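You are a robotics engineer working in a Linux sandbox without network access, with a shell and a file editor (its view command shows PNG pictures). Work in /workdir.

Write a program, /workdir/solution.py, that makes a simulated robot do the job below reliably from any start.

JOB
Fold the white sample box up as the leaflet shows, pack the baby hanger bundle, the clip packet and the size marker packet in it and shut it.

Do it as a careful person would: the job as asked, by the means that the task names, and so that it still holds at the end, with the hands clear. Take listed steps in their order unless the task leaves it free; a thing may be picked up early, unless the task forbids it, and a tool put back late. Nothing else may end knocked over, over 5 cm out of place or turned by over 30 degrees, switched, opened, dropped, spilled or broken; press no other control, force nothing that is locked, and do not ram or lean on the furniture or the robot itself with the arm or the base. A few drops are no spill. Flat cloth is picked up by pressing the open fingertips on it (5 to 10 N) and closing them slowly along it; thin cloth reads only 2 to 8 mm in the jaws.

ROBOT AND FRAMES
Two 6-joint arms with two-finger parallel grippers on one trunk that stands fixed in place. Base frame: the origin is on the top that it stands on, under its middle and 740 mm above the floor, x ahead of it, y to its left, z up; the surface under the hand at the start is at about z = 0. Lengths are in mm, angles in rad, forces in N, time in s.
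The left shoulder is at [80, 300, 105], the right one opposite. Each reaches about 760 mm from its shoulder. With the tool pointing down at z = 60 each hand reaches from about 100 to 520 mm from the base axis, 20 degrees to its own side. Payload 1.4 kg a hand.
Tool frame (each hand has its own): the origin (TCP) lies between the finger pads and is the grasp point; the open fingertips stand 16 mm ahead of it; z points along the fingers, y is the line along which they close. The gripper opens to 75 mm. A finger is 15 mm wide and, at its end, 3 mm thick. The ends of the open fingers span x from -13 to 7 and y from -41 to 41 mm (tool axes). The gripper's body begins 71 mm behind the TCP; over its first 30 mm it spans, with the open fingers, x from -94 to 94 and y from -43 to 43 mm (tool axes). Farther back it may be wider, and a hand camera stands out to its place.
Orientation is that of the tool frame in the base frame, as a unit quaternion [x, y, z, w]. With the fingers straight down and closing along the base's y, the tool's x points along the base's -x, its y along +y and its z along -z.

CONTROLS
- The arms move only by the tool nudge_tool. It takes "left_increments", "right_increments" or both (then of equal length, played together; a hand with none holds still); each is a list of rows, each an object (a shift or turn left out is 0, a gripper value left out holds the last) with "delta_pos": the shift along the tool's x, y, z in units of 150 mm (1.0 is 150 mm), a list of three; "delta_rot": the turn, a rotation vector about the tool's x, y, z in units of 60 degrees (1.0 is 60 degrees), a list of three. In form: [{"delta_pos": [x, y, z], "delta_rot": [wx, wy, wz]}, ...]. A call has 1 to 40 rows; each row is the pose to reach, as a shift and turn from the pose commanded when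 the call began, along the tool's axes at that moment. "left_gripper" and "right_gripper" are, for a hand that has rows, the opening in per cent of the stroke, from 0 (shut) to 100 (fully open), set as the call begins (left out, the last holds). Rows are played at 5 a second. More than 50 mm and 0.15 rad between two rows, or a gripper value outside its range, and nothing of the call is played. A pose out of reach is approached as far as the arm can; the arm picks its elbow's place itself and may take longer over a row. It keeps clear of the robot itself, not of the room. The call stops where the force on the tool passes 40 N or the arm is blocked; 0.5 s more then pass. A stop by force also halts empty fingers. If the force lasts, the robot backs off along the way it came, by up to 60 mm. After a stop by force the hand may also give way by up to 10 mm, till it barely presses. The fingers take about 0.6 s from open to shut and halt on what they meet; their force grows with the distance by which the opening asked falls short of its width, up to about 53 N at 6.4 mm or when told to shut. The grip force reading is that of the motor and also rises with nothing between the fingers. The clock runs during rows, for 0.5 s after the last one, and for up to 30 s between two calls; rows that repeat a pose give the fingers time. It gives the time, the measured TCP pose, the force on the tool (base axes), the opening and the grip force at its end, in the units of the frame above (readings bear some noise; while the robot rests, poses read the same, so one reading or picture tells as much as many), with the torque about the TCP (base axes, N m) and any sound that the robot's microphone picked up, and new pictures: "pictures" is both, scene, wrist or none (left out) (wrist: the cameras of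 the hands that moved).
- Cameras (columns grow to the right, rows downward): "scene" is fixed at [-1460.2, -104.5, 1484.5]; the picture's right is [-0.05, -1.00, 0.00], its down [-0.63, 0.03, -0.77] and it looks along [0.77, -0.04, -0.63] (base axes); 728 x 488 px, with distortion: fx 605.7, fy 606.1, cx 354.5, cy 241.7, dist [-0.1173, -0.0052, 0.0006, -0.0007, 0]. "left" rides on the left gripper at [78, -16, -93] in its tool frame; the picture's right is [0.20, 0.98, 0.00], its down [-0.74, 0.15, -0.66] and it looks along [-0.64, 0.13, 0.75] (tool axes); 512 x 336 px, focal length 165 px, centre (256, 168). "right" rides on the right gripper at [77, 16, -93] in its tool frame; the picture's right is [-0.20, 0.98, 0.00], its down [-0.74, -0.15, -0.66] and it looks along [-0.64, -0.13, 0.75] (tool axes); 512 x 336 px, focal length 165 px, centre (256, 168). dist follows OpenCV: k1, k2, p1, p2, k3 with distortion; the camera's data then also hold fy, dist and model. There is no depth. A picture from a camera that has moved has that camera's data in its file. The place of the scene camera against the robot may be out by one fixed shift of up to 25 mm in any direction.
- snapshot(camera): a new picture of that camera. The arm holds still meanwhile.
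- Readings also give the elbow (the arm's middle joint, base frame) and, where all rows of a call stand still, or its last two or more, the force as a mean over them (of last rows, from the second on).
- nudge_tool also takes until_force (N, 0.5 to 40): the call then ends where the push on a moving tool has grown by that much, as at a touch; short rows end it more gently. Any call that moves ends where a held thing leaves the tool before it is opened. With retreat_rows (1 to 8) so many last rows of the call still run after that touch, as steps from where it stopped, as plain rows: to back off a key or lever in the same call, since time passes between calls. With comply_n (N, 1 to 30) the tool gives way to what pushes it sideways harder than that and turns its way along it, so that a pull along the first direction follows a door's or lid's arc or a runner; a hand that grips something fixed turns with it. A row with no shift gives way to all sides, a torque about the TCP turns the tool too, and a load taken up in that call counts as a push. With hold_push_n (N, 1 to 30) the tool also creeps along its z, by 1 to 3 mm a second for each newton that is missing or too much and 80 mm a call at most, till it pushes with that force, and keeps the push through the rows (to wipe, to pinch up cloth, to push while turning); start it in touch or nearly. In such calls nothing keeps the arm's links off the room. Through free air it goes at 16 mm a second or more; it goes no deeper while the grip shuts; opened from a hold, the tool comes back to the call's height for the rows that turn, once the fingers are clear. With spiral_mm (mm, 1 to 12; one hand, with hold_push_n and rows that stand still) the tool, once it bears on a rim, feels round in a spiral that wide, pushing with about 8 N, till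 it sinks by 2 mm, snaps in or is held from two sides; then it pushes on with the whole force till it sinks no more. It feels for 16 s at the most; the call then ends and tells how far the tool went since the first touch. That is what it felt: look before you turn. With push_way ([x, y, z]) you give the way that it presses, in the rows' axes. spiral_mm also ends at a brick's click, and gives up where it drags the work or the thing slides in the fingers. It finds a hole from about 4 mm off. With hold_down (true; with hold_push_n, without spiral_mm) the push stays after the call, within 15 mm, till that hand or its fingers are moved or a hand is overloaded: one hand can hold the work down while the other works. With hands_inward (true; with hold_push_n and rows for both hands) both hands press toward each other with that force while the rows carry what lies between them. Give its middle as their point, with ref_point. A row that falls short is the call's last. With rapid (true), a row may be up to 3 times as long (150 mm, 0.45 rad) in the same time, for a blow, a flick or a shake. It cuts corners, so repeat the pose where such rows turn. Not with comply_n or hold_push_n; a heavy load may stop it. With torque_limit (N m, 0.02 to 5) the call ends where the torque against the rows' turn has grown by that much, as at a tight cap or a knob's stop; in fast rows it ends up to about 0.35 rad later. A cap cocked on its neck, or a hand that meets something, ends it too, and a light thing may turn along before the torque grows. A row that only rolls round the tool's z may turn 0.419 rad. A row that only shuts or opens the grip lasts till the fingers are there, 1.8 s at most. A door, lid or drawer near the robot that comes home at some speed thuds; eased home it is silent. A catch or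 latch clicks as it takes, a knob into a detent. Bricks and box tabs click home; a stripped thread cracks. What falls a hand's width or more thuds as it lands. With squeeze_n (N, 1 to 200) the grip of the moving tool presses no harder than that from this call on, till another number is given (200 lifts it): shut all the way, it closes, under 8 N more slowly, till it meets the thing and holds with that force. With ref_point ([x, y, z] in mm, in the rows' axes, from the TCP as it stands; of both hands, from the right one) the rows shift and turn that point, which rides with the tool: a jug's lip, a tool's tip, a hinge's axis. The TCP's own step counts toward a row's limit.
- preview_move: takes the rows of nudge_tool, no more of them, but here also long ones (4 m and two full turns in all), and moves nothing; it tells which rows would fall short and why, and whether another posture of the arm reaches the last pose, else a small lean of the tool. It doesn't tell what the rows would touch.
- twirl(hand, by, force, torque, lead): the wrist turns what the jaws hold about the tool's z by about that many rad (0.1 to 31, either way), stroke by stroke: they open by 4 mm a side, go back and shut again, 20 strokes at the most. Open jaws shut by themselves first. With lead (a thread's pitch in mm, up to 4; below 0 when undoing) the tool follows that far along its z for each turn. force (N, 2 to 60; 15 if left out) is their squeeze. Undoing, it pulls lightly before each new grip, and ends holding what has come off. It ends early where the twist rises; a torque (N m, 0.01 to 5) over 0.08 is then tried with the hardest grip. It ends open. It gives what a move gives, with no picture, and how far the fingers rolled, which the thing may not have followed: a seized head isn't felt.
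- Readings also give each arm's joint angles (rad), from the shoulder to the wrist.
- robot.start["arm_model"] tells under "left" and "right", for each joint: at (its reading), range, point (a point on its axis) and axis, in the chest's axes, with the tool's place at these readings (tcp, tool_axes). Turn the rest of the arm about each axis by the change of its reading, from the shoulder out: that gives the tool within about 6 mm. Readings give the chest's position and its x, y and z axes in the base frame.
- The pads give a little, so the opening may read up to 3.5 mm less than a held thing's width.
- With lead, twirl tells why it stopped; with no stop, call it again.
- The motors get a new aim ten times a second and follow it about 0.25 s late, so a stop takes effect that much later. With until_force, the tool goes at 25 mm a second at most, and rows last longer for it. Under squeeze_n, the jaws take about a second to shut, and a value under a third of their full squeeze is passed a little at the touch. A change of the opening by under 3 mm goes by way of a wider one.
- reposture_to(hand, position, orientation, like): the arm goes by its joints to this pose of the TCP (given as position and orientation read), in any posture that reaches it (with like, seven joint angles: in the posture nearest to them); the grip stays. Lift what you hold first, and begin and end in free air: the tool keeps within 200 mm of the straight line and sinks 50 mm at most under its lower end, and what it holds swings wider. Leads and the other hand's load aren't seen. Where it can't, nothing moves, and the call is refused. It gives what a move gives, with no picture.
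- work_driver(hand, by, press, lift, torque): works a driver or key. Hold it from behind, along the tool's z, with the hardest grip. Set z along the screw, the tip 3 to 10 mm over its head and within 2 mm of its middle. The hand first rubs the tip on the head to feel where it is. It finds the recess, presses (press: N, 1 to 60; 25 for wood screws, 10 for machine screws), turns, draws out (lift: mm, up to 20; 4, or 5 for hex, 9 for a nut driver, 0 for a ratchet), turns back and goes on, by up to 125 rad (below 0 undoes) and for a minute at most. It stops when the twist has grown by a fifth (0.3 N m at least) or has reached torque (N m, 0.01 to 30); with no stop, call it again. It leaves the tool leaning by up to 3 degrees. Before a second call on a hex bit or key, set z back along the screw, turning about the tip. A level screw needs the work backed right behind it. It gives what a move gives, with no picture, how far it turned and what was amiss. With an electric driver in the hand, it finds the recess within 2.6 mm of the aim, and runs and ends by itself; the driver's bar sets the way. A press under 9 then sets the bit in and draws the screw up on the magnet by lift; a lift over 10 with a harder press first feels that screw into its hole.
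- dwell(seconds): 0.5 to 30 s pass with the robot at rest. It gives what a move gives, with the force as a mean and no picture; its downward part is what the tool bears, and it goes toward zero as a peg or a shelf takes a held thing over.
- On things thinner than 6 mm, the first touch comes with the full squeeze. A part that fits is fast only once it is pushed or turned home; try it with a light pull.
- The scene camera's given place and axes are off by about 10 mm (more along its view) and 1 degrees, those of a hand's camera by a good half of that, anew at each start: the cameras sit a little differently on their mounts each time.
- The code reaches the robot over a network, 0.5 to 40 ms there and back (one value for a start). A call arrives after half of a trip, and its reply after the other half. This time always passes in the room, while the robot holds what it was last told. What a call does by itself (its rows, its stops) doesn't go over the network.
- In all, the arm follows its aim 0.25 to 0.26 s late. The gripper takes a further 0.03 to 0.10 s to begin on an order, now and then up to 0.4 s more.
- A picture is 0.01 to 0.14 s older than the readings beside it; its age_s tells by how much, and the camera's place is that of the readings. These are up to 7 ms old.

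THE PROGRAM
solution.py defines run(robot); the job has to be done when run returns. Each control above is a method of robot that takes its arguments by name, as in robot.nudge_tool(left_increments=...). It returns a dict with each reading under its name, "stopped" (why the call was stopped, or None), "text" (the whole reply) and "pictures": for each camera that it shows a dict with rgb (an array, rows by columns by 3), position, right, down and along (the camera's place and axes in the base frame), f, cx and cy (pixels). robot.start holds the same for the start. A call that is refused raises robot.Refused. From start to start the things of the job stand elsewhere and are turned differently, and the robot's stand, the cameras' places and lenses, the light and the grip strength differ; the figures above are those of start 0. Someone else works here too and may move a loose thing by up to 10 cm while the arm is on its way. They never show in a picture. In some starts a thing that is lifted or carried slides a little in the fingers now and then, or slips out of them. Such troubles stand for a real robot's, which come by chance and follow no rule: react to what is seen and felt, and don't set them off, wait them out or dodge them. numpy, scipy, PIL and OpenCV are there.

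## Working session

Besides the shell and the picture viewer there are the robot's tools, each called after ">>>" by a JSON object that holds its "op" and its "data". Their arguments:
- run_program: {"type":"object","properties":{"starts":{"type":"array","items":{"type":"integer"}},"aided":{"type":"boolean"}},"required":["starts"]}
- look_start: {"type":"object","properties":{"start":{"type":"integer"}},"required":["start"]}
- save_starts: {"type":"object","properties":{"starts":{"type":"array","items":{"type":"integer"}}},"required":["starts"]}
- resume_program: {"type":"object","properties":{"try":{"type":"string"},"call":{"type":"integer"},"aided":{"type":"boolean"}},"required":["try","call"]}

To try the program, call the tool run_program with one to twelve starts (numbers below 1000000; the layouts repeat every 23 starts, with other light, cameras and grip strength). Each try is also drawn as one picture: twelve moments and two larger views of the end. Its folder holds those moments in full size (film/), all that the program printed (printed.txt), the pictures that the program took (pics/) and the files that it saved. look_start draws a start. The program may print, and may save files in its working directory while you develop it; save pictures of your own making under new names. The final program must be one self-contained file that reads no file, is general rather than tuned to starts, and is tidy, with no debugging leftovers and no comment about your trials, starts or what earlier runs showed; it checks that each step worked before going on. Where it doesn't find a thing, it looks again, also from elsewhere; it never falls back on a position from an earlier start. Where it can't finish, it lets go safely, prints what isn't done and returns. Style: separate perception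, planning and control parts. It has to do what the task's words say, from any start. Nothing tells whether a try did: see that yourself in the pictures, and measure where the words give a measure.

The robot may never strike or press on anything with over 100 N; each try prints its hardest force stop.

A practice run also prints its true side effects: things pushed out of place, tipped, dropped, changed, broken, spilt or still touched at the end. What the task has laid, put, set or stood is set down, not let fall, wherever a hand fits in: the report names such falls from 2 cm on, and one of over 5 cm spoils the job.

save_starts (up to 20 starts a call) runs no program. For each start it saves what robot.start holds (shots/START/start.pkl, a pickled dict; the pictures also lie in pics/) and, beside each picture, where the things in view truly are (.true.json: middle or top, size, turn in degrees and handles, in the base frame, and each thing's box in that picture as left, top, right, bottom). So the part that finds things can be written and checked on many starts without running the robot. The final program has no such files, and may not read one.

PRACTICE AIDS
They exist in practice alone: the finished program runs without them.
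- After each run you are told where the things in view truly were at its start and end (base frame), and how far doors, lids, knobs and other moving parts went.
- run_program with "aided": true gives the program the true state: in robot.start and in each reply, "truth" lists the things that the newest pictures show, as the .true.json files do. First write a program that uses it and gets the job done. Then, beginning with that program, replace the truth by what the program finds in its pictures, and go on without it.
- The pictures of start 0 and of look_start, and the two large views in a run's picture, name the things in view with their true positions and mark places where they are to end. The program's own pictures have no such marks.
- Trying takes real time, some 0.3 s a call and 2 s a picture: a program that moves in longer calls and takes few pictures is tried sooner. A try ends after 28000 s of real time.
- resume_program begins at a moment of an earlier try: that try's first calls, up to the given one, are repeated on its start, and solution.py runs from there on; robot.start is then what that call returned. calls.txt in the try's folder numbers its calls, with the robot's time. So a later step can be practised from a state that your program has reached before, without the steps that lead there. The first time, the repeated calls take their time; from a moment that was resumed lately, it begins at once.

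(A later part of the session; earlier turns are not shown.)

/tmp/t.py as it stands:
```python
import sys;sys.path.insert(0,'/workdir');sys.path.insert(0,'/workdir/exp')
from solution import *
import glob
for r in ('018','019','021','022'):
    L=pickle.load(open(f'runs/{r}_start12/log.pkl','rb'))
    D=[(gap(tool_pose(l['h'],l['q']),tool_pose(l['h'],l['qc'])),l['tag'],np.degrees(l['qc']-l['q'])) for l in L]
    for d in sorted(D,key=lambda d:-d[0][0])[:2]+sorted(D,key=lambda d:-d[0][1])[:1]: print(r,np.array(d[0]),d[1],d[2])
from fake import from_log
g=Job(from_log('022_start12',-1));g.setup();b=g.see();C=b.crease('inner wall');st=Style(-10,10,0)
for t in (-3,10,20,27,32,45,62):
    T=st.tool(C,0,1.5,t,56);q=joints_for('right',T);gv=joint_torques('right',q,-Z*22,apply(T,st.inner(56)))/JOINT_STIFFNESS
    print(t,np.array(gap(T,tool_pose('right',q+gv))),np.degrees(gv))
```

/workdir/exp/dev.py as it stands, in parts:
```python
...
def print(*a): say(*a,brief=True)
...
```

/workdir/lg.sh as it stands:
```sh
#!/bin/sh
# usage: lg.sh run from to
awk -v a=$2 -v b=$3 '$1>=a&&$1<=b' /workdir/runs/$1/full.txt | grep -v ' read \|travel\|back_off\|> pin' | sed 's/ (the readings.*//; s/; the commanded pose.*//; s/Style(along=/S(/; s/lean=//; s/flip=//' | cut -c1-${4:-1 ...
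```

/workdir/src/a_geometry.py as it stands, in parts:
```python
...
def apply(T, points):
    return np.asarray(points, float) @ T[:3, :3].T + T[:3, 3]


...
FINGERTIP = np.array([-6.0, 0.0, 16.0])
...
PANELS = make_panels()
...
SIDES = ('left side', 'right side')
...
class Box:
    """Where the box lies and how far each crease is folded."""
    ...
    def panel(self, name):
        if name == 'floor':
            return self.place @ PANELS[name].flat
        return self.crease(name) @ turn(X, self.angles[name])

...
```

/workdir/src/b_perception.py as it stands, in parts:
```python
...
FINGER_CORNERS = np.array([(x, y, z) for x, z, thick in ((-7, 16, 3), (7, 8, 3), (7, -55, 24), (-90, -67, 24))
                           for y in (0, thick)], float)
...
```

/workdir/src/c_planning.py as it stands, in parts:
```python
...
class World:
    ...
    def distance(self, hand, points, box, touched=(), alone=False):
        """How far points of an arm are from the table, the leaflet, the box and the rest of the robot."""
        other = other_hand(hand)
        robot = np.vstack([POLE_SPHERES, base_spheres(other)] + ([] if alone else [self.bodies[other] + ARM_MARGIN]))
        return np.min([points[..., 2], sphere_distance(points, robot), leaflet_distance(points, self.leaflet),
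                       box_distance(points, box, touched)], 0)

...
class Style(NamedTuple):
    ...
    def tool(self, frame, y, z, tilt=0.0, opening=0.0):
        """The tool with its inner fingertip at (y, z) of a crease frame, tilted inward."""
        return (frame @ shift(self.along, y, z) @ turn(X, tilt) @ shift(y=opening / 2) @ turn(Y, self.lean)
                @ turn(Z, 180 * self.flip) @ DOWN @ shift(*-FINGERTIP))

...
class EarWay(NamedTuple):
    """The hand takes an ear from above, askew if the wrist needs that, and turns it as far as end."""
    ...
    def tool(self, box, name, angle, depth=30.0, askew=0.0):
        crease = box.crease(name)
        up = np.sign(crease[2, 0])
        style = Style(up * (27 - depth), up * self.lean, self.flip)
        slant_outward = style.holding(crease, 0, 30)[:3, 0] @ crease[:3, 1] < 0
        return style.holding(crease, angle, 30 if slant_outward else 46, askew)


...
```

View /workdir/v/o.png

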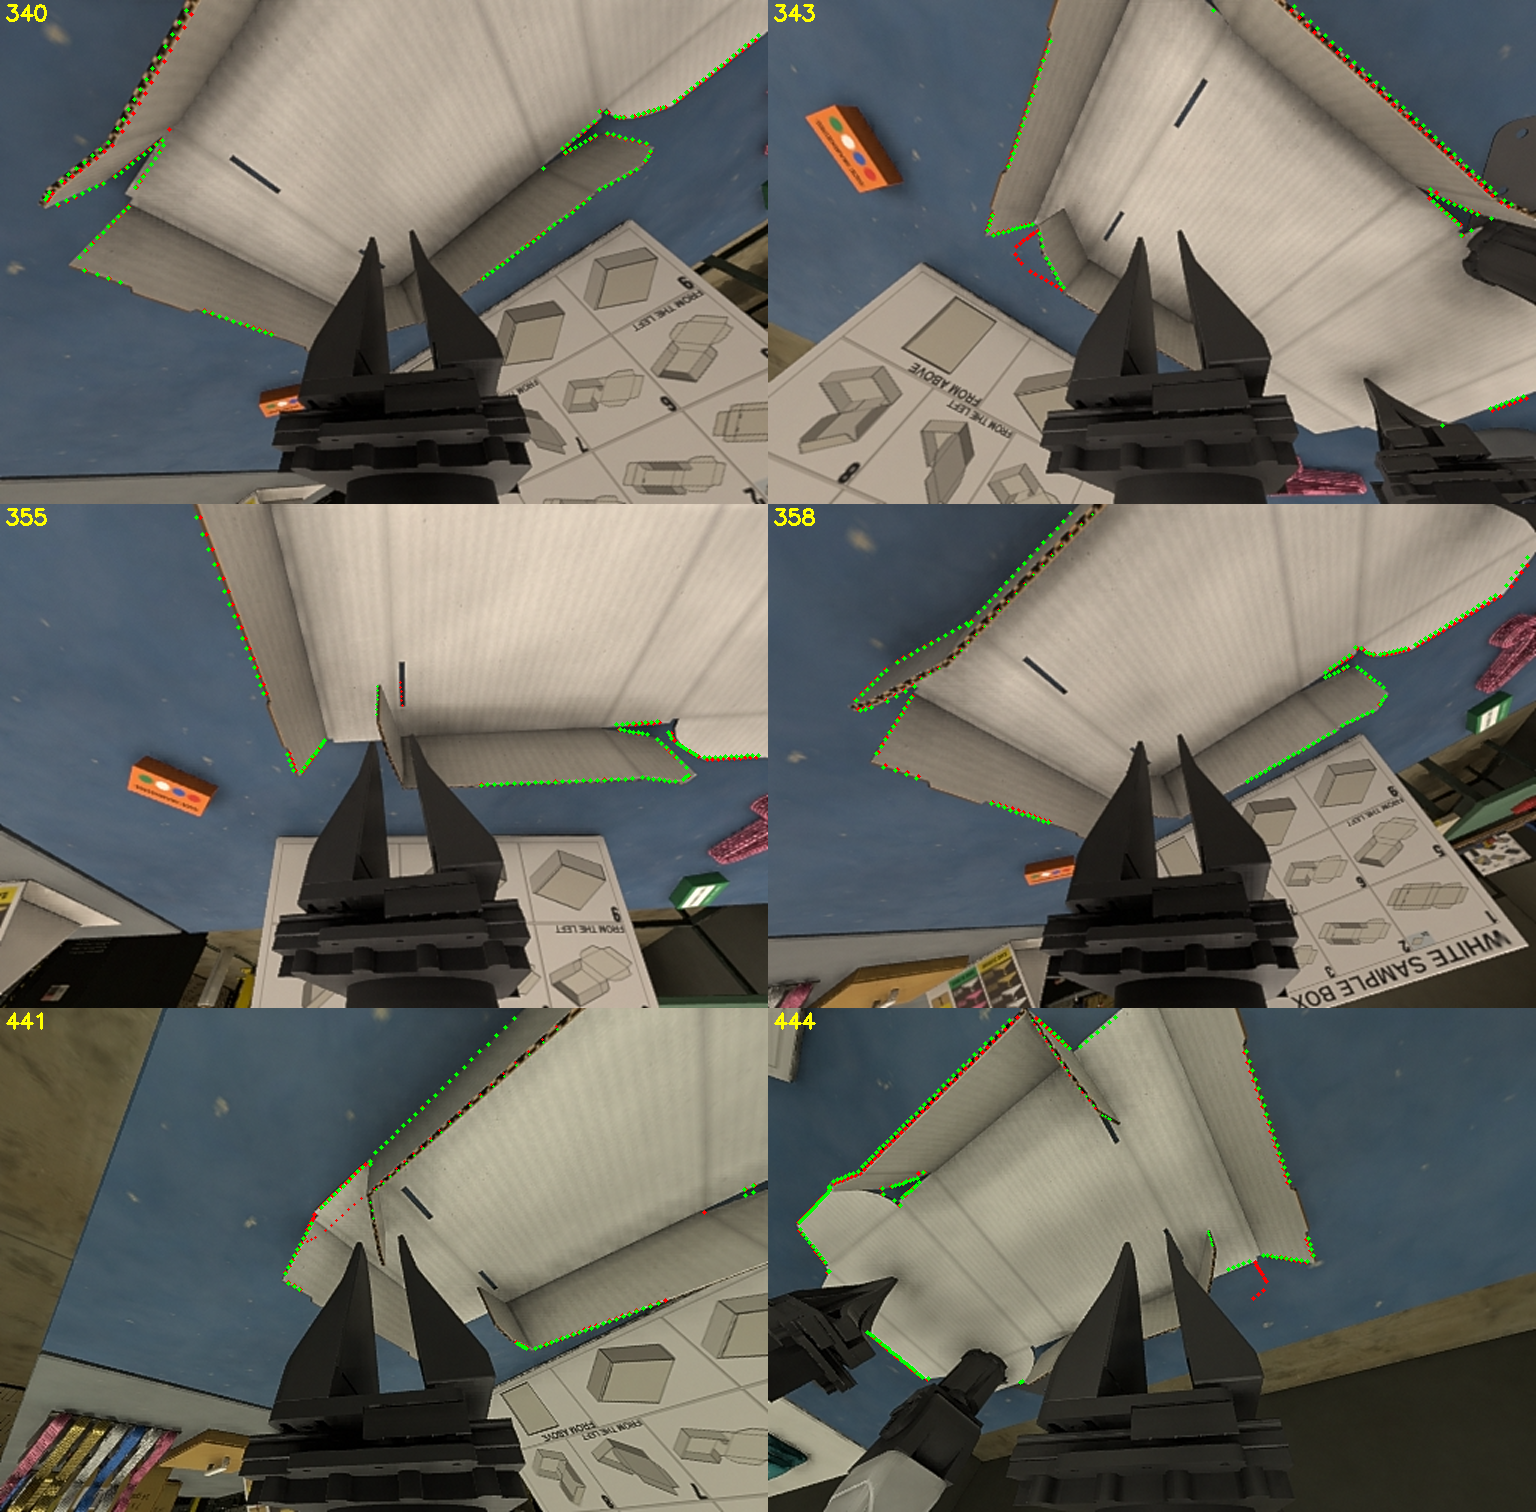

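```bash
cd /workdir && ./lg.sh 059_start2 454 566 130; ./lg.sh 059_start20 550 600 130 | grep -v 'land\|choice'
```

```text
454 BAD look err(-0.2 0.5 -0.6) fw52-3 wt2+23 iw78-19 lfe85-4 rfe85+14
454  > roll_inner_wall
454    choice 0.0 S(0, 0, 0)
458   r:roll_inner_wall:2274 tip[0 -145 68] e[1 -8 0]1d F[0 -6 4] g49.8  fw=56
459   r:roll_inner_wall:2274 tip[0 -126 70] e[1 -2 1]1d F[1 -6 2] g49.8  fw=69 iw=86 lfe=87 rfe=87
460   r:roll_inner_wall:2274 tip[0 -113 69] e[1 0 1]1d F[1 -7 3] g49.8  fw=80 iw=89 lfe=88 rfe=88
461   r:roll_inner_wall:2274 tip[0 -102 66] e[1 -1 2]1d F[0 -5 2] g49.8  fw=89 wt=3 iw=94 lfe=90 rfe=90
462   r:roll_inner_wall:2274 tip[-1 -88 57] e[0 2 -2]1d F[0 -6 2] g49.8  fw=88 wt=4 iw=106
463   r:roll_inner_wall:2274 tip[-2 -84 64] e[-1 5 -1]1d F[0 0 -2] g49.8  fw=75 wt=3 iw=102 lfe=88 rfe=88
464   r:roll_inner_wall:2274 tip[-2 -86 59] e[-1 1 1]1d F[1 -5 2] g49.9  iw=108
465   r:roll_inner_wall:2274 tip[-2 -83 55] e[-1 3 5]1d F[-1 -2 5] g49.9  fw=77 wt=4 iw=110 rs=87 rfe=92
466   r:roll_inner_wall:2276 tip[-1 -81 47] e[0 -4 -2]1d F[0 -4 4] g31.2  fw=86 wt=6 iw=123 ls=89 lfe=89 rs=89 rfe=89
467   r:roll_inner_wall:2276 tip[-1 -81 43] e[0 -1 2]1d F[0 -2 2] g29.3  fw=88 iw=129
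468   r:roll_inner_wall:2276 tip[-1 -82 43] e[0 0 0]0d F[-1 2 1] g24.4  fw=89 iw=134
468    choice 0.1 ((50, 240), 15)
469   l:pin:2108 tip[51 242 1] e[-1 2 -2]0d F[-4 -3 24] g0.0  wt=7 iw=137
470   r:roll_inner_wall:2276 tip[-2 -82 39] e[-1 0 3]1d F[-1 2 6] g21.5  fw=90 wt=8 iw=139
471   r:roll_inner_wall:2276 tip[-1 -83 38] e[0 1 7]1d F[-2 0 12] g16.9  wt=19 iw=136
472   r:roll_inner_wall:2276 tip[-2 -85 38] e[0 2 9]1d F[-3 1 17] g13.3  wt=31 iw=132
473   r:roll_inner_wall:2280 tip[-3 -81 25] e[-2 6 -3]3d F[0 0 1] g23.8  wt=22
474   r:roll_inner_wall:2281 tip[14 -80 25] e[-12 -1 -3]4d F[-3 -1 3] g24.2 (459 -66 42) iw=134
475   r:roll_inner_wall:2282 tip[16 -82 25] e[-8 3 -2]3d F[-2 6 1] g20.4 (460 -64 42) wt=28 iw=132 rs=90
476   r:roll_inner_wall:2283 tip[16 -82 24] e[-8 3 5]3d F[-3 0 12] g20.3 
477   r:roll_inner_wall:2285 tip[15 -80 20] e[-8 5 0]4d F[-2 1 25] g18.2  wt=33 iw=131
478   r:roll_inner_wall:2285 tip[15 -79 18] e[-9 5 -1]4d F[-1 2 31] g18.1  wt=34
479   r:roll_inner_wall:2285 tip[16 -80 18] e[-8 5 -2]4d F[-3 0 36] g15.0  wt=42 iw=127 bw=-1
480   r:roll_inner_wall:2286 tip[16 -81 18] e[-8 4 -2]3d F[-1 2 34] g13.4  wt=48 iw=125
481   r:roll_inner_wall:2287 tip[16 -85 27] e[-8 0 -2]3d F[-1 2 -2] g12.7  wt=49
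482   r:roll_inner_wall:2280 tip[19 -81 29] e[-5 4 0]3d F[-1 2 -2] g23.9  fw=89 wt=35 iw=121
483   r:roll_inner_wall:2281 tip[19 -81 27] e[-5 -3 -1]2d F[-1 -1 3] g23.9  iw=123 bw=-0
484   r:roll_inner_wall:2282 tip[20 -84 26] e[-4 1 0]2d F[-3 5 1] g14.9  fw=90 wt=40 iw=128
485   r:roll_inner_wall:2283 tip[20 -85 26] e[-4 0 6]2d F[-1 0 12] g14.3  wt=42
486   r:roll_inner_wall:2285 tip[20 -82 21] e[-5 2 2]2d F[-1 1 27] g12.6  wt=48 iw=125
487   r:roll_inner_wall:2285 tip[20 -82 20] e[-5 3 0]3d F[-1 2 30] g11.7  wt=51 iw=123
488   r:roll_inner_wall:2285 tip[19 -83 19] e[-5 2 -1]3d F[0 3 35] g9.4  wt=61 iw=119 bw=-1
489   r:roll_inner_wall:2286 tip[20 -84 25] e[0 0 0]0d F[-1 0 6] g17.4  fw=89 wt=62 iw=107
489    choice 0.1 ((50, 240), 15)
490   l:pin:2108 tip[49 243 0] e[1 1 -3]1d F[0 2 25] g0.0 (459 -63 42) fw=90 wt=59 iw=120 bw=-0
491   r:roll_inner_wall:2286 tip[19 -83 20] e[0 1 -6]2d F[-1 1 29] g10.2 
492   r:roll_inner_wall:2287 tip[20 -85 31] e[0 -1 -4]1d F[0 1 -3] g10.5 (459 -63 42) t1 wt=58 l=2
493   r:roll_inner_wall:2280 tip[19 -81 31] e[0 2 -4]2d F[0 1 -3] g24.1 (459 -63 42) fw=88 wt=44 iw=111 l=0
494   r:roll_inner_wall:2281 tip[19 -81 26] e[-4 -3 -2]2d F[-1 -1 4] g23.8  iw=115
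495   r:roll_inner_wall:2282 tip[20 -87 25] e[-4 -1 -1]2d F[-1 4 4] g10.6  fw=90 wt=54 iw=122
496   r:roll_inner_wall:2283 tip[19 -87 25] e[-5 -1 5]1d F[-1 -1 15] g10.0  wt=56
497   r:roll_inner_wall:2285 tip[18 -84 19] e[-5 1 0]2d F[0 0 27] g9.6  wt=61 iw=119
498   r:roll_inner_wall:2285 tip[19 -84 19] e[-5 2 -1]2d F[0 1 33] g9.7  wt=63 iw=117
499   r:roll_inner_wall:2285 tip[19 -84 17] e[-5 2 -3]2d F[-1 1 38] g9.9  wt=80 iw=101
500   !! heard: click, click
500   r:roll_inner_wall:2286 tip[20 -84 23] e[0 0 0]0d F[1 1 4] g17.8  wt=85 iw=94
500    choice 0.1 ((50, 240), 15)
501   l:pin:2108 tip[49 243 1] e[1 1 -2]0d F[-4 -3 23] g0.0 
502   r:roll_inner_wall:2286 tip[20 -83 17] e[0 1 -6]2d F[-2 1 29] g10.8  wt=87
503   r:roll_inner_wall:2287 tip[20 -86 28] e[0 -2 -5]1d F[-1 0 -3] g11.0 (459 -63 42) t1
504   r:roll_inner_wall:2290 tip[19 -79 27] e[-1 4 -5]3d F[1 0 -2] g39.8 (459 -63 42) wt=85
505   r:roll_inner_wall:2291 tip[20 -84 91] e[0 0 -7]2d F[0 -1 -2] g39.8 
510 == 7 fold the back ears in t872
515  > slide (545 -64 43)
515  > rest left
516   l:lift_off:2089 tip[46 240 6] e[-1 -2 3]1d F[-2 -2 4] g0.0 
517   l:lift_off:2091 tip[50 239 34] e[2 -3 -4]0d F[0 2 -2] g0.0 
522   r:take_wall:2298 tip[-113 2 34] e[-1 3 -1]1d F[0 -1 2] g35.8 
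523   r:pinch:2067 tip[-111 2 34] e[-2 1 -1]1d F[-1 0 5] g1.8 (460 -66 42)
524   r:slide:2311 tip[-112 2 35] e[-3 2 -1]1d F[0 5 -1] g1.8 (546 -67 42)
525   r:leave_wall:2302 tip[-112 2 34] e[-3 2 -2]1d F[-1 6 -2] g28.3 
526   r:leave_wall:2303 tip[-113 -3 83] e[-3 -2 -4]1d F[0 -1 -2] g28.3 
531    choice 0.1 ((50, 240), 25)
533   l:pin:2107 tip[52 239 8] e[3 0 13]1d F[0 -1 10] g0.0 
534   l:pin:2108 tip[54 241 5] e[5 2 2]1d F[2 4 15] g0.0 
534  > bend_ear right back ear
534    choice 0.3 EarWay(90, 0, askew=0, end=150.0)
538   r:bend_ear:2218 tip[120 133 29] e[0 1 1]1d F[0 0 2] g40.1 
539   r:bend_ear:2219 tip[124 131 29] e[3 0 0]1d F[-1 -1 4] g2.2 (546 -67 42) t1 rs=91
540   !! right hand out of reach, approached as far as the arm can: row 5 (row 5: the arm would meet the other arm; short by 6.0 m
541   r:bend_ear:2220 tip[108 132 28] e[0 0 0]0d F[1 0 2] g2.2  rbe=5
541 trying again, as a move fell short
543   !! right hand out of reach, approached as far as the arm can: row 2 (row 2: the arm would meet the other arm; short by 6.0 m
544   !! right hand out of reach, approached as far as the arm can: row 1 (row 1: the arm would meet the other arm; short by 12.0 
550    choice 0.1 ((50, 240), 25)
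551   l:pin:2108 tip[54 241 5] e[3 2 2]1d F[1 1 20] g0.0 
551  > bend_ear right back ear
551    choice 1.2 EarWay(105, 0, askew=0, end=150.0)
555   r:bend_ear:2218 tip[112 133 29] e[0 0 0]0d F[0 0 2] g40.1 
556   r:bend_ear:2219 tip[114 132 28] e[2 -1 0]1d F[0 -1 4] g2.3 
557   r:bend_ear:2220 tip[82 63 33] e[9 10 5]11d F[6 2 7] g2.9 (564 -44 50) t5 wt=82 iw=98 bw=5 rs=89 rbe=132
559   r:bend_ear:2224 tip[71 97 30] e[16 -3 3]4d F[-1 7 2] g2.0 (565 -43 51) bw=-0 rbe=76
560   r:bend_ear:2225 tip[62 100 30] e[7 -1 3]2d F[-2 2 1] g20.2 
561   r:bend_ear:2226 tip[61 100 71] e[7 -1 -3]1d F[1 0 -1] g20.2 
566 BAD look err(-1.4 -0.5 -0.9) wt81+8 iw98-9 rbe76+16
566  > bend_ear left back ear
566    choice 1.7 EarWay(105, 1, askew=0, end=110)
550 BAD look err(0.4 -1.6 0.3) wt7+17 iw73-3
550  > roll_inner_wall
554   r:roll_inner_wall:2274 tip[1 -144 68] e[-1 -9 2]2d F[0 -7 4] g49.5  wt=9 iw=82
555   r:roll_inner_wall:2274 tip[1 -129 68] e[0 -6 2]1d F[-1 -8 4] g49.5  fw=64 iw=91 lfe=86
556   r:roll_inner_wall:2274 tip[1 -107 66] e[0 5 1]2d F[1 -6 3] g49.5  fw=81 iw=94 lfe=88
557   r:roll_inner_wall:2274 tip[1 -97 63] e[0 5 0]2d F[0 -7 3] g49.5  fw=89 wt=11 iw=96 lfe=90 rfe=90
558   r:roll_inner_wall:2274 tip[2 -92 59] e[1 1 0]1d F[0 -6 4] g49.5  iw=99
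559   r:roll_inner_wall:2274 tip[2 -93 63] e[1 -1 -3]1d F[-1 0 -1] g49.5  fw=82 iw=96
560   r:roll_inner_wall:2274 tip[1 -90 57] e[0 -1 0]1d F[0 -7 4] g49.5  fw=84 iw=102
561   r:roll_inner_wall:2274 tip[1 -88 53] e[0 0 3]1d F[0 -4 5] g49.5  wt=12 iw=107
562   r:roll_inner_wall:2276 tip[1 -80 49] e[0 -1 0]1d F[0 -5 4] g30.3  fw=87 iw=114
563   r:roll_inner_wall:2276 tip[1 -80 45] e[0 1 3]1d F[1 -4 5] g26.4  fw=89 wt=14 iw=123 rs=87
564   r:roll_inner_wall:2276 tip[0 -81 40] e[0 3 4]1d F[-1 -4 7] g22.1  fw=90 wt=17 iw=130
565   r:roll_inner_wall:2276 tip[0 -84 39] e[-1 3 8]1d F[-1 -3 11] g17.4  wt=29 iw=128
566   r:roll_inner_wall:2276 tip[0 -87 37] e[-1 3 9]0d F[-1 -1 13] g10.1  wt=47 iw=126
567   r:roll_inner_wall:2280 tip[0 -81 28] e[-1 8 0]1d F[-1 0 1] g23.6  wt=37 iw=119 ls=88
568   r:roll_inner_wall:2281 tip[22 -81 25] e[-10 2 -3]4d F[-3 1 4] g24.3 (497 -82 45) wt=34 iw=124
569   r:roll_inner_wall:2282 tip[24 -85 25] e[-8 5 -2]3d F[-2 5 0] g15.9  wt=44 rs=88
570   r:roll_inner_wall:2283 tip[23 -86 24] e[-8 3 4]2d F[-2 1 9] g12.7 (497 -81 45) wt=49
571   r:roll_inner_wall:2285 tip[23 -85 20] e[-9 4 1]3d F[-2 2 25] g9.5  wt=56 iw=122 bw=-1
572   r:roll_inner_wall:2285 tip[22 -84 16] e[-9 5 -4]3d F[-1 1 30] g8.4  wt=60 iw=120
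573   r:roll_inner_wall:2285 tip[22 -83 15] e[-9 5 -5]3d F[-2 2 36] g8.4 
574   r:roll_inner_wall:2286 tip[22 -82 14] e[-9 6 -5]3d F[-1 2 37] g12.4  wt=70 iw=105
575   r:roll_inner_wall:2287 tip[23 -86 25] e[0 0 0]0d F[-2 -1 3] g23.7  wt=58 iw=108
576   l:pin:2108 tip[53 238 4] e[2 0 1]1d F[2 2 22] g0.0  wt=59 iw=119
577   r:roll_inner_wall:2287 tip[25 -87 25] e[-7 2 -4]2d F[-3 6 0] g10.0 
578   r:roll_inner_wall:2280 tip[26 -86 26] e[-5 3 -2]2d F[-3 5 0] g24.1  wt=55 iw=111
579   r:roll_inner_wall:2281 tip[25 -82 27] e[-7 1 -2]3d F[-1 1 2] g24.1  fw=89 wt=51 iw=108
580   r:roll_inner_wall:2282 tip[27 -88 26] e[-4 1 0]1d F[0 6 0] g9.3  fw=90 wt=59 iw=120
581   r:roll_inner_wall:2283 tip[28 -88 26] e[-4 2 6]1d F[-1 2 6] g9.2 
582   r:roll_inner_wall:2285 tip[28 -87 23] e[-4 2 3]1d F[-1 1 23] g9.2  wt=64 iw=116
583   r:roll_inner_wall:2285 tip[28 -84 17] e[-4 5 -2]2d F[-1 2 27] g9.3  wt=66 iw=113
584   r:roll_inner_wall:2285 tip[27 -84 16] e[-5 5 -4]2d F[0 3 33] g9.4  wt=73 iw=107
585   !! heard: click, click
585   r:roll_inner_wall:2286 tip[27 -84 15] e[-4 5 -5]2d F[-1 1 32] g9.7  wt=87 iw=93 rs=89
586   r:roll_inner_wall:2287 tip[29 -87 26] e[-3 2 -2]1d F[-1 2 -4] g10.2 
587   r:roll_inner_wall:2290 tip[30 -90 29] e[-2 -1 1]1d F[1 1 -3] g40.3 
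588   r:roll_inner_wall:2291 tip[32 -98 98] e[0 -8 4]2d F[0 0 -3] g40.3 
593 == 7 fold the back ears in t1015
598  > slide (545 -64 50)
598  > rest left
599   l:lift_off:2089 tip[51 237 8] e[-1 -2 5]1d F[3 3 2] g0.0 
600   l:lift_off:2091 tip[50 235 48] e[-1 -3 9]1d F[5 8 -2] g0.0 
```

```bash
cd /workdir && ./lg.sh 059_start2 566 645 130 | grep -v 'choice\|BAD'; echo; ./lg.sh 059_start2 899 940 130 | grep -v 'BAD'
```

```text
566  > bend_ear left back ear
570   r:bend_ear:2218 tip[-122 135 28] e[-2 1 0]0d F[0 -1 2] g40.2 
571   r:bend_ear:2219 tip[-121 134 28] e[-1 0 0]1d F[2 -1 4] g1.9 
572   r:bend_ear:2220 tip[-69 78 30] e[-2 7 2]6d F[1 -3 5] g1.9 (566 -48 50) t1 wt=80 iw=99 bw=2 ls=88 lbe=106
573   r:bend_ear:2224 tip[-72 113 31] e[-2 1 3]1d F[0 6 1] g1.9 (566 -48 50) bw=-2 lbe=60
574   r:bend_ear:2225 tip[-72 114 29] e[-3 2 1]1d F[0 3 -2] g20.2  lbe=54
575   r:bend_ear:2226 tip[-73 107 76] e[-4 -5 2]2d F[0 1 -2] g20.2 
580  > bend_ear left back ear
584   r:bend_ear:2218 tip[-87 108 28] e[0 0 -1]1d F[-1 0 2] g51.9 
585   r:bend_ear:2219 tip[-84 102 26] e[-2 1 -2]1d F[-3 5 1] g2.0 (565 -51 49) lbe=64
586   r:bend_ear:2220 tip[-96 64 26] e[-2 3 -2]4d F[0 5 -1] g2.0  lbe=146
588   r:bend_ear:2224 tip[-81 91 27] e[-1 1 -1]1d F[1 -2 1] g1.9  l=1 lbe=85
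589   r:bend_ear:2225 tip[-81 91 28] e[-1 0 0]1d F[0 -4 2] g20.2 
590   r:bend_ear:2226 tip[-78 87 74] e[1 -3 0]1d F[0 0 -2] g20.2 
595  > rest left
596   l:lift_off:2089 tip[55 241 9] e[-8 -9 6]3d F[1 2 3] g0.0 
597   l:lift_off:2091 tip[59 248 36] e[-4 -3 -2]1d F[0 2 -2] g0.0 
598 == 8 fold the wings t1039
598  > rest left
598  > drag right size marker packet
601    check size marker packet (798 45 -90) err(-0.8 0.2 1.6)
603   r:drag:2404 tip[90 -237 20] e[1 -1 3]1d F[0 -3 8] g0.0 
604   r:drag:2405 tip[-7 -181 19] e[8 -4 1]2d F[3 -6 6] g0.0 
605   r:drag:2407 tip[-12 -178 68] e[4 -2 -4]1d F[1 -2 -1] g0.0 
608    check size marker packet (751 -42 -90) err(-0.4 -0.8 -0.4)
608  > rest left
608  > transfer right size marker packet 
611    check size marker packet (754 -45 -88) err(3.6 -0.8 1.7)
612   r:transfer:2377 tip[0 -189 10] e[-2 3 7]1d F[3 -2 10] g67.8 (562 -53 49) bw=-0
613   r:transfer:2378 tip[1 -192 10] e[-1 0 7]0d F[2 0 6] g38.8 
614   r:transfer:2385 tip[3 -195 84] e[0 -2 4]1d F[-4 9 -4] g38.8 (561 -54 49)
616   r:transfer:2391 tip[169 427 8] e[4 0 6]1d F[-2 -1 8] g38.8 
617   r:transfer:2392 tip[169 430 8] e[4 2 6]1d F[-3 -1 10] g51.5 
618   r:transfer:2393 tip[169 428 81] e[4 0 1]1d F[1 2 -3] g51.6 
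619   r:transfer:2394 tip[166 426 79] e[1 -2 -1]1d F[0 1 -4] g74.9 
621    check size marker packet (130 98 58) err(1.0 -0.8 -1.1)
621  > rest left
621  > slide (700 -85 50)
621  > rest left
624 trying again, as the box is not where it was
631  > slide (700 -85 50)
631  > rest left
635   r:take_wall:2298 tip[-111 2 36] e[1 0 0]0d F[1 0 2] g35.8 
636   r:pinch:2067 tip[-113 2 35] e[2 -1 0]0d F[1 0 4] g2.1 (561 -51 50) ls=89
637   r:slide:2311 tip[-114 1 39] e[2 1 3]0d F[1 7 -2] g2.1 (700 -80 50)
638   r:leave_wall:2302 tip[-115 0 41] e[2 0 5]1d F[1 7 -1] g28.0 
639   r:leave_wall:2303 tip[-115 -3 92] e[1 -3 4]1d F[1 6 -4] g28.0 
644  > stroke right lid wing

899 == 10 fold the back wall up t1513
899  > slide (594 -47 30)
899  > rest left
903   r:take_wall:2298 tip[-114 -4 35] e[-2 -3 0]0d F[1 0 2] g35.9 
904   r:pinch:2067 tip[-113 -3 34] e[-2 -2 -2]0d F[1 0 4] g1.7 (541 -41 29)
905   r:slide:2311 tip[-114 -3 36] e[0 -1 0]0d F[-1 6 -1] g1.7 (592 -45 30)
906   r:leave_wall:2302 tip[-113 -3 36] e[0 -2 0]1d F[0 0 1] g28.1 (593 -46 30)
907   r:leave_wall:2303 tip[-112 -4 86] e[0 -3 -2]1d F[0 0 -3] g28.1 
912  > tip
912    choice 1.2 S(-30, 15, 1)
916   r:take_wall:2298 tip[30 -87 38] e[1 0 2]1d F[2 -2 2] g35.8 
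917   r:pinch:2067 tip[31 -88 35] e[1 -1 0]1d F[1 -2 0] g8.9  iw=102
918   r:tip:2321 tip[32 0 222] e[-2 -5 39]5d F[-3 -6 28] g18.4 (482 -17 31) t70 wt=69 iw=111 bw=23 rbe=78
920   r:tip:2323 tip[28 -88 37] e[-1 -1 2]1d F[-3 8 -2] g8.5 (592 -45 30) t1 wt=60 iw=120 bw=29 l=15 rs=88 rbe=81
921   r:leave_wall:2302 tip[29 -82 37] e[0 3 1]0d F[-3 6 -1] g28.6 (595 -45 30) fw=88 wt=56 iw=95
922   r:leave_wall:2303 tip[29 -68 91] e[3 1 4]1d F[-4 7 -3] g27.6 (611 -48 30) t16 fw=86 wt=53 iw=86 bw=27
933 FAIL step 10 Failure('the box is not to be seen') [('fold_back_wall', 2570), ('fold', 2460), ('until', 2453), ('look', 1987)]
933 Traceback (most recent call last):
933 sim 1582 real 1933 cpu 159 mem 248
```

```bash
cd /workdir && ./lg.sh 059_start20 600 690 130 | grep -v 'BAD' | grep -v 'lift_off\|take_wall\|leave_wall'; ./lg.sh 059_start2 322 345 130;  ./lg.sh 059_start2 346 375 130 | grep bend_ear
```

```text
606   r:pinch:2067 tip[-113 -2 36] e[-1 -2 1]1d F[0 1 4] g1.8 (498 -81 44)
607   r:slide:2311 tip[-112 0 37] e[-2 -1 2]1d F[-1 6 -1] g1.8 (548 -67 49)
617    choice 0.3 ((80, 280), 25)
619   l:pin:2107 tip[80 279 9] e[1 -1 14]1d F[-1 -1 9] g0.0 
620   l:pin:2108 tip[83 281 6] e[3 1 3]2d F[3 2 15] g0.0 
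620  > bend_ear right back ear
620    choice 0.3 EarWay(105, 0, askew=0, end=150.0)
624   r:bend_ear:2218 tip[123 133 28] e[0 0 0]1d F[0 -1 2] g40.1 
625   r:bend_ear:2219 tip[123 132 28] e[0 -1 0]1d F[-1 -1 5] g2.3  bw=0 rs=90 rbe=-15
626   r:bend_ear:2220 tip[78 62 32] e[13 8 4]13d F[8 3 8] g2.5 (561 -31 57) t7 bw=7 rlw=2 rbe=130
628   r:bend_ear:2224 tip[68 98 30] e[23 -5 2]6d F[0 6 4] g2.0 (562 -29 57) t1 bw=-0 rs=89 rbe=78
629   r:bend_ear:2225 tip[53 102 29] e[9 -2 1]2d F[0 1 2] g20.0 (562 -29 57) rbe=76
630   r:bend_ear:2226 tip[49 105 69] e[6 1 -4]2d F[0 1 -2] g20.0 
635  > bend_ear right back ear
635    choice 0.4 EarWay(105, 0, askew=0, end=150.0)
639   r:bend_ear:2218 tip[67 99 27] e[1 0 0]0d F[-1 0 2] g39.9 
640   r:bend_ear:2219 tip[65 102 28] e[0 2 0]1d F[-1 1 5] g2.0 (562 -28 57)
641   r:bend_ear:2220 tip[74 59 30] e[7 6 2]12d F[6 0 7] g2.7 (569 4 63) t5 wt=86 bw=5 rs=91 rbe=132
643   r:bend_ear:2224 tip[63 98 30] e[17 -2 2]4d F[-2 6 2] g2.0 (569 5 64) t2 bw=-0 rs=89 rbe=79
644   r:bend_ear:2225 tip[51 99 28] e[6 0 1]2d F[-2 3 0] g20.0 (569 5 64)
645   r:bend_ear:2226 tip[49 100 70] e[4 0 -3]1d F[1 0 -2] g20.0 
650  > bend_ear left back ear
650    choice 1.4 EarWay(90, 1, askew=0, end=110)
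654   r:bend_ear:2218 tip[-121 136 29] e[0 2 1]0d F[1 0 2] g39.9 
655   r:bend_ear:2219 tip[-122 134 28] e[-1 0 0]0d F[1 -1 2] g1.9  ls=90
656   r:bend_ear:2220 tip[-69 73 29] e[0 1 1]0d F[-1 6 0] g1.9  lbe=112
657   r:bend_ear:2224 tip[-73 111 29] e[-1 -1 1]1d F[0 -3 3] g1.9  lbe=61
658   r:bend_ear:2225 tip[-73 112 28] e[-1 -1 0]0d F[1 -4 0] g19.9  lbe=56
659   r:bend_ear:2226 tip[-72 111 75] e[-1 -2 1]1d F[1 0 -2] g19.9 
664  > bend_ear left back ear
664    choice 0.2 EarWay(90, 0, askew=12, end=150.0)
668   r:bend_ear:2218 tip[-85 106 26] e[0 0 -1]0d F[1 0 1] g51.9 
669   r:bend_ear:2219 tip[-82 100 26] e[0 2 -2]0d F[-3 6 0] g2.0 (569 2 63) lbe=68
670   r:bend_ear:2220 tip[-96 63 27] e[-2 2 0]4d F[-1 5 -3] g2.0 (568 2 63) bw=-2 l=2 lbe=147
672   r:bend_ear:2224 tip[-80 91 26] e[-1 2 -1]1d F[-1 -3 1] g2.0  bw=-0 l=0 lbe=85
673   r:bend_ear:2225 tip[-80 88 26] e[0 -1 -1]1d F[0 -3 0] g20.2 
674   r:bend_ear:2226 tip[-78 83 75] e[-1 -6 2]2d F[-1 -1 -2] g20.2 
679  > rest left
682 == 8 fold the wings t1191
682  > rest left
682  > drag right size marker packet
685    check size marker packet (908 8 -83) err(0.4 0.7 -0.6)
685    choice 5.8 (array([-156. ,  -35.4,    0. ]), 55, 80)
687   r:drag:2404 tip[-87 -331 21] e[-1 -1 4]1d F[1 1 5] g0.0 
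688   r:drag:2405 tip[-172 -212 5] e[15 -4 -12]3d F[4 -7 2] g0.0 
689   r:drag:2407 tip[-189 -211 67] e[-1 -3 -5]0d F[0 1 -2] g0.0 
323    choice 0.1 ((50, 240), 15)
325   l:pin:2107 tip[46 241 6] e[-5 0 11]1d F[-2 1 7] g0.0 
326   l:pin:2108 tip[48 242 3] e[-3 2 0]1d F[-1 2 20] g0.0 
326  > bend_ear right front ear
326    choice 2.7 EarWay(90, 0, askew=12, end=80)
330   r:bend_ear:2218 tip[117 -118 25] e[-2 0 -3]1d F[1 0 2] g52.1 
331   r:bend_ear:2219 tip[113 -121 20] e[-1 -3 -8]1d F[3 -2 0] g2.2 (457 -70 42) rfe=-3
332   r:bend_ear:2220 tip[82 -93 21] e[-1 0 -8]2d F[1 -4 1] g2.2  bw=-2 l=1 rfe=81
333   r:bend_ear:2224 tip[92 -111 22] e[-1 0 -6]1d F[-3 5 -2] g2.2  rfe=42
334   r:bend_ear:2225 tip[91 -112 24] e[-2 0 -5]1d F[-2 5 -2] g20.0  rfe=40
335   r:bend_ear:2226 tip[93 -113 67] e[-1 -2 -7]1d F[0 0 -1] g20.0 
343 BAD look err(0.3 1.8 -0.3) rfe40-40
343  > bend_ear right front ear
343    choice 2.4 EarWay(90, 1, askew=24, end=150.0)
347   r:bend_ear:2218 tip[109 -134 30] e[-4 -1 2]1d F[0 1 2] g64.2  rs=89 rfe=33
348   r:bend_ear:2219 tip[94 -127 21] e[0 2 -8]2d F[5 -4 0] g2.0 (457 -70 42) t1 rs=86 rfe=25
349   r:bend_ear:2220 tip[86 -60 23] e[-12 -15 -6]18d F[0 -7 -1] g3.1 (454 -74 40) t1 bw=-4 l=3 rs=77 rfe=130
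351   r:bend_ear:2224 tip[74 -93 29] e[0 -1 -1]0d F[-3 5 -1] g2.0  rs=79 rfe=83
352   r:bend_ear:2225 tip[75 -93 29] e[0 -2 -1]1d F[-2 4 -1] g20.2  bw=-2 l=2 rfe=76
353   r:bend_ear:2226 tip[78 -96 75] e[3 -4 -1]1d F[0 0 -1] g20.2 (455 -73 41) t1
358  > bend_ear left front ear
362   r:bend_ear:2218 tip[-122 -116 29] e[-2 0 1]0d F[1 0 1] g40.2 
363   r:bend_ear:2219 tip[-122 -118 28] e[-1 -2 0]1d F[0 0 4] g2.4 (455 -72 41) t1 lfe=-14
364   r:bend_ear:2220 tip[-81 -76 29] e[4 -1 1]1d F[2 -3 4] g2.4 (455 -72 41) lfe=111
365   r:bend_ear:2224 tip[-86 -103 29] e[2 -2 1]1d F[0 4 -1] g2.4  lfe=60
366   r:bend_ear:2225 tip[-85 -104 29] e[3 -2 1]1d F[1 0 0] g20.0  lfe=56
367   r:bend_ear:2226 tip[-87 -105 74] e[2 -3 0]1d F[0 0 -2] g20.0 
372  > bend_ear left front ear
```

```bash
cd /workdir && cat v/h.py - > v/t.py <<'E'
box=Box(np.eye(4),dict.fromkeys(SIDES,89.))
C=FINGER_CORNERS
pts=np.vstack([np.linspace(a,b,25) for a,b in itertools.combinations(C,2)])+(0,1.5,0)
pts=np.vstack([pts,pts*(1,-1,1)])
def reach(way,name,depth=30,radius=None):
    for a in range(60,175,2):
        T=way.tool(box,name,a,depth)
        side=PANELS[name].parent
        if PANELS[side].distance(box.panel(side),apply(T,pts)).min()<0: return a
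for name in ('right back ear','left back ear'):
  for flip in (0,1):
    for lean in (60,75,90,105,120):
        way=EarWay(lean,flip,0,150);T=way.tool(box,name,0)
        print(name,flip,lean,'tip',apply(T,FINGERTIP).round(),'z',T[:3,2].round(2),[reach(way,name,d) for d in (18,24,30,36)])
E
OPENBLAS_NUM_THREADS=1 python3 - < v/t.py
```

```text
right back ear 0 60 tip [112. 134.  28.] z [-0.  -0.5 -0.9] [168, 166, 164, 162]
right back ear 0 75 tip [112. 134.  28.] z [-0.  -0.3 -1. ] [166, 160, 158, 154]
right back ear 0 90 tip [112. 134.  28.] z [-0. -0. -1.] [160, 150, 134, 124]
right back ear 0 105 tip [112. 134.  28.] z [-0.   0.3 -1. ] [130, 96, 60, 60]
right back ear 0 120 tip [112. 134.  28.] z [-0.   0.5 -0.9] [60, 60, 60, 60]
right back ear 1 60 tip [112. 118.  28.] z [-0.  -0.5 -0.9] [164, 162, 160, 158]
right back ear 1 75 tip [112. 118.  28.] z [-0.  -0.3 -1. ] [158, 156, 154, 152]
right back ear 1 90 tip [112. 118.  28.] z [-0. -0. -1.] [152, 146, 140, 138]
right back ear 1 105 tip [112. 118.  28.] z [-0.   0.3 -1. ] [134, 126, 118, 108]
right back ear 1 120 tip [112. 118.  28.] z [-0.   0.5 -0.9] [104, 60, 60, 60]
left back ear 0 60 tip [-112.  118.   28.] z [ 0.  -0.5 -0.9] [164, 162, 160, 158]
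left back ear 0 75 tip [-112.  118.   28.] z [ 0.  -0.3 -1. ] [158, 156, 154, 152]
left back ear 0 90 tip [-112.  118.   28.] z [ 0. -0. -1.] [152, 146, 140, 138]
left back ear 0 105 tip [-112.  118.   28.] z [ 0.   0.3 -1. ] [134, 126, 118, 108]
left back ear 0 120 tip [-112.  118.   28.] z [ 0.   0.5 -0.9] [104, 60, 60, 60]
left back ear 1 60 tip [-112.  134.   28.] z [ 0.  -0.5 -0.9] [168, 166, 164, 162]
left back ear 1 75 tip [-112.  134.   28.] z [ 0.  -0.3 -1. ] [166, 160, 158, 154]
left back ear 1 90 tip [-112.  134.   28.] z [ 0. -0. -1.] [160, 150, 134, 124]
left back ear 1 105 tip [-112.  134.   28.] z [ 0.   0.3 -1. ] [130, 96, 60, 60]
left back ear 1 120 tip [-112.  134.   28.] z [ 0.   0.5 -0.9] [60, 60, 60, 60]
```

```bash
cd /workdir && awk '$1>=398&&$1<=445' runs/059_start8/full.txt | grep -v ' read ' | cut -c1-190; awk '$1>=330&&$1<=346||$1>=500&&$1<=520' runs/059_start5/full.txt | grep -v ' read ' | cut -c1-190
```

```text
400   r:travel:1857 tip[42 -160 126] e[2 0 -6]1d F[4 -5 1] g74.7 
402 == 4 fold the front ears in t664
405   r:travel:1857 tip[-44 6 125] e[-1 0 3]1d F[2 -2 2] g74.7 
407  > pin
407    choice 0.2 ((50, 240), 35)
408   !! left hand out of reach, approached as far as the arm can: row 20 (row 20: the arm would meet the robot's body; short by 15.0 mm and 0.035 rad)
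409   l:travel:1857 tip[59 240 37] e[0 0 0]0d F[1 1 0] g0.0 
409 trying again, as a move fell short
409  > back_off right
409  > back_off left
410   l:back_off:2076 tip[58 240 37] e[-1 0 0]0d F[1 2 0] g22.0 
411   l:back_off:2078 tip[73 260 93] e[-1 0 -6]0d F[1 0 -2] g22.0 
414   r:travel:1857 tip[49 5 86] e[-3 -1 1]0d F[2 -3 2] g74.7 
416  > pin
416    choice 0.2 ((50, 240), 35)
417   l:travel:1857 tip[46 243 33] e[0 2 0]1d F[0 -1 2] g0.0 
418   l:pin:2107 tip[43 241 12] e[-6 -5 16]3d F[1 0 7] g0.0 (482 -96 48)
419   !! left hand out of reach, approached as far as the arm can: row 5 (row 5: the arm would meet the robot's body; short by 9.0 mm and 0.035 rad)
420   l:pin:2108 tip[43 240 13] e[0 0 0]0d F[1 0 2] g0.0 (481 -95 48)
420 trying again, as a move fell short
420  > back_off right
421   r:back_off:2076 tip[52 9 86] e[0 0 0]0d F[0 0 -1] g74.7 
422   r:back_off:2078 tip[50 29 149] e[5 -1 -1]1d F[-1 -2 -2] g74.7 
425   r:travel:1857 tip[111 13 173] e[1 0 0]0d F[0 -3 3] g74.7 
427  > pin
427    choice 0.2 ((50, 240), 25)
428   !! left hand out of reach, approached as far as the arm can: row 4 (row 4: the arm would meet the robot's body; short by 21.0 mm and 0.07 rad)
429   l:pin:2108 tip[46 242 11] e[0 0 0]0d F[0 1 3] g0.0 (481 -96 48)
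429 trying again, as a move fell short
429  > back_off right
432   r:travel:1857 tip[21 -12 102] e[3 -1 -3]0d F[1 0 2] g74.7 
434  > pin
434    choice 0.2 ((50, 240), 35)
435   !! left hand out of reach, approached as far as the arm can: row 4 (row 4: the arm would meet the robot's body; short by 14.0 mm and 0.052 rad)
436   l:pin:2108 tip[46 243 13] e[0 0 0]0d F[0 0 3] g0.0 
436 trying again, as a move fell short
436  > back_off right
439   r:travel:1857 tip[5 -36 84] e[-3 0 -3]1d F[1 4 -2] g74.7 
441 BAD look err(0.7 0.3 0.7) wt6-6 iw61+8 ls85-23 lfe-14-4 lbe-14+4
441  > pin
441    choice 0.2 ((50, 240), 35)
442   !! left hand out of reach, approached as far as the arm can: row 4 (row 4: the arm would meet the robot's body; short by 5.0 mm and 0.017 rad)
443   l:pin:2108 tip[47 242 12] e[0 0 0]0d F[1 0 4] g0.0 
443 trying again, as a move fell short
443  > back_off right
444   r:back_off:2076 tip[6 -36 85] e[0 0 0]0d F[1 0 0] g74.7 
445   r:back_off:2078 tip[-5 -26 155] e[0 0 2]1d F[1 0 -2] g74.7 
331   r:travel:1857 tip[-10 -83 101] e[1 -1 -1]1d F[1 -5 3] g74.7 
333 == 4 fold the front ears in t560
336   r:travel:1857 tip[-8 29 77] e[-1 0 -2]1d F[0 -4 2] g74.7 
338  > pin
338    choice 0.3 ((80, 280), 25)
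339   !! left hand out of reach, approached as far as the arm can: row 20 (row 20: the arm would meet the robot's body; short by 4.0 mm and 0.0 rad)
340   l:travel:1857 tip[82 282 38] e[0 0 0]0d F[0 0 -1] g0.4 
340 trying again, as a move fell short
340  > back_off right
341   r:back_off:2076 tip[-8 29 76] e[0 0 0]1d F[2 -2 1] g74.7 
342   r:back_off:2078 tip[-17 30 148] e[-1 -1 2]2d F[1 1 -4] g74.7 
342  > back_off left
343   l:back_off:2076 tip[83 282 39] e[0 0 0]0d F[-2 -2 0] g21.8 
344   l:back_off:2078 tip[93 296 101] e[0 -2 -3]0d F[0 -1 -2] g21.8 
500   r:roll_inner_wall:2286 tip[16 -86 19] e[-5 1 0]1d F[-2 1 33] g10.9 (517 -104 47) t1 wt=68 iw=112
501   r:roll_inner_wall:2287 tip[17 -87 31] e[-4 0 2]0d F[0 0 0] g11.5 (517 -104 47) wt=55 iw=121 bw=0
502   r:roll_inner_wall:2280 tip[18 -83 32] e[-3 4 3]1d F[-1 1 -1] g24.5  fw=88 wt=50 iw=106 l=0
503   r:roll_inner_wall:2281 tip[17 -84 31] e[-7 -3 3]2d F[-1 0 3] g23.9 (515 -107 47) wt=48 iw=109
504   r:roll_inner_wall:2282 tip[20 -90 28] e[-4 -1 2]1d F[1 4 0] g10.1  fw=90 wt=56 iw=121
505   r:roll_inner_wall:2283 tip[20 -90 28] e[-5 -1 8]1d F[-2 -1 6] g8.5  wt=58
506   r:roll_inner_wall:2285 tip[21 -88 26] e[-4 0 6]1d F[-1 1 23] g8.4  wt=60 iw=120
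507   r:roll_inner_wall:2285 tip[20 -86 21] e[-4 2 2]1d F[-1 0 29] g8.5 
508   r:roll_inner_wall:2285 tip[21 -86 21] e[-3 2 2]1d F[-1 0 36] g8.5  wt=61 iw=119
509   r:roll_inner_wall:2286 tip[21 -85 20] e[-3 4 1]1d F[-2 0 35] g12.9  wt=71 iw=104
510   r:roll_inner_wall:2287 tip[21 -89 28] e[0 0 0]0d F[-1 0 3] g13.5  wt=65 iw=109
510  > pin
510    choice 0.2 ((50, 240), 35)
511   !! left hand out of reach, approached as far as the arm can: row 5 (row 5: the arm would meet the robot's body; short by 15.0 mm and 0.052 rad)
512   l:pin:2108 tip[50 238 11] e[0 0 0]0d F[1 2 3] g0.2  wt=62 iw=115
512 trying again, as a move fell short
512  > back_off right
513   r:back_off:2076 tip[20 -80 31] e[0 2 3]1d F[1 5 0] g32.7 (521 -107 47) fw=87 wt=51 iw=96
514   r:back_off:2078 tip[13 -95 95] e[-1 -5 1]0d F[1 0 -3] g32.5 (513 -115 45) fw=52 wt=38 iw=74 lfe=86 rs=87 rfe=85
517   r:travel:1857 tip[-43 -11 71] e[-2 -3 7]0d F[0 -3 1] g32.5 
519  > pin
519    choice 0.2 ((50, 240), 35)
520   !! left hand out of reach, approached as far as the arm can: row 4 (row 4: the arm would meet the robot's body; short by 4.0 mm and 0.017 rad)
```

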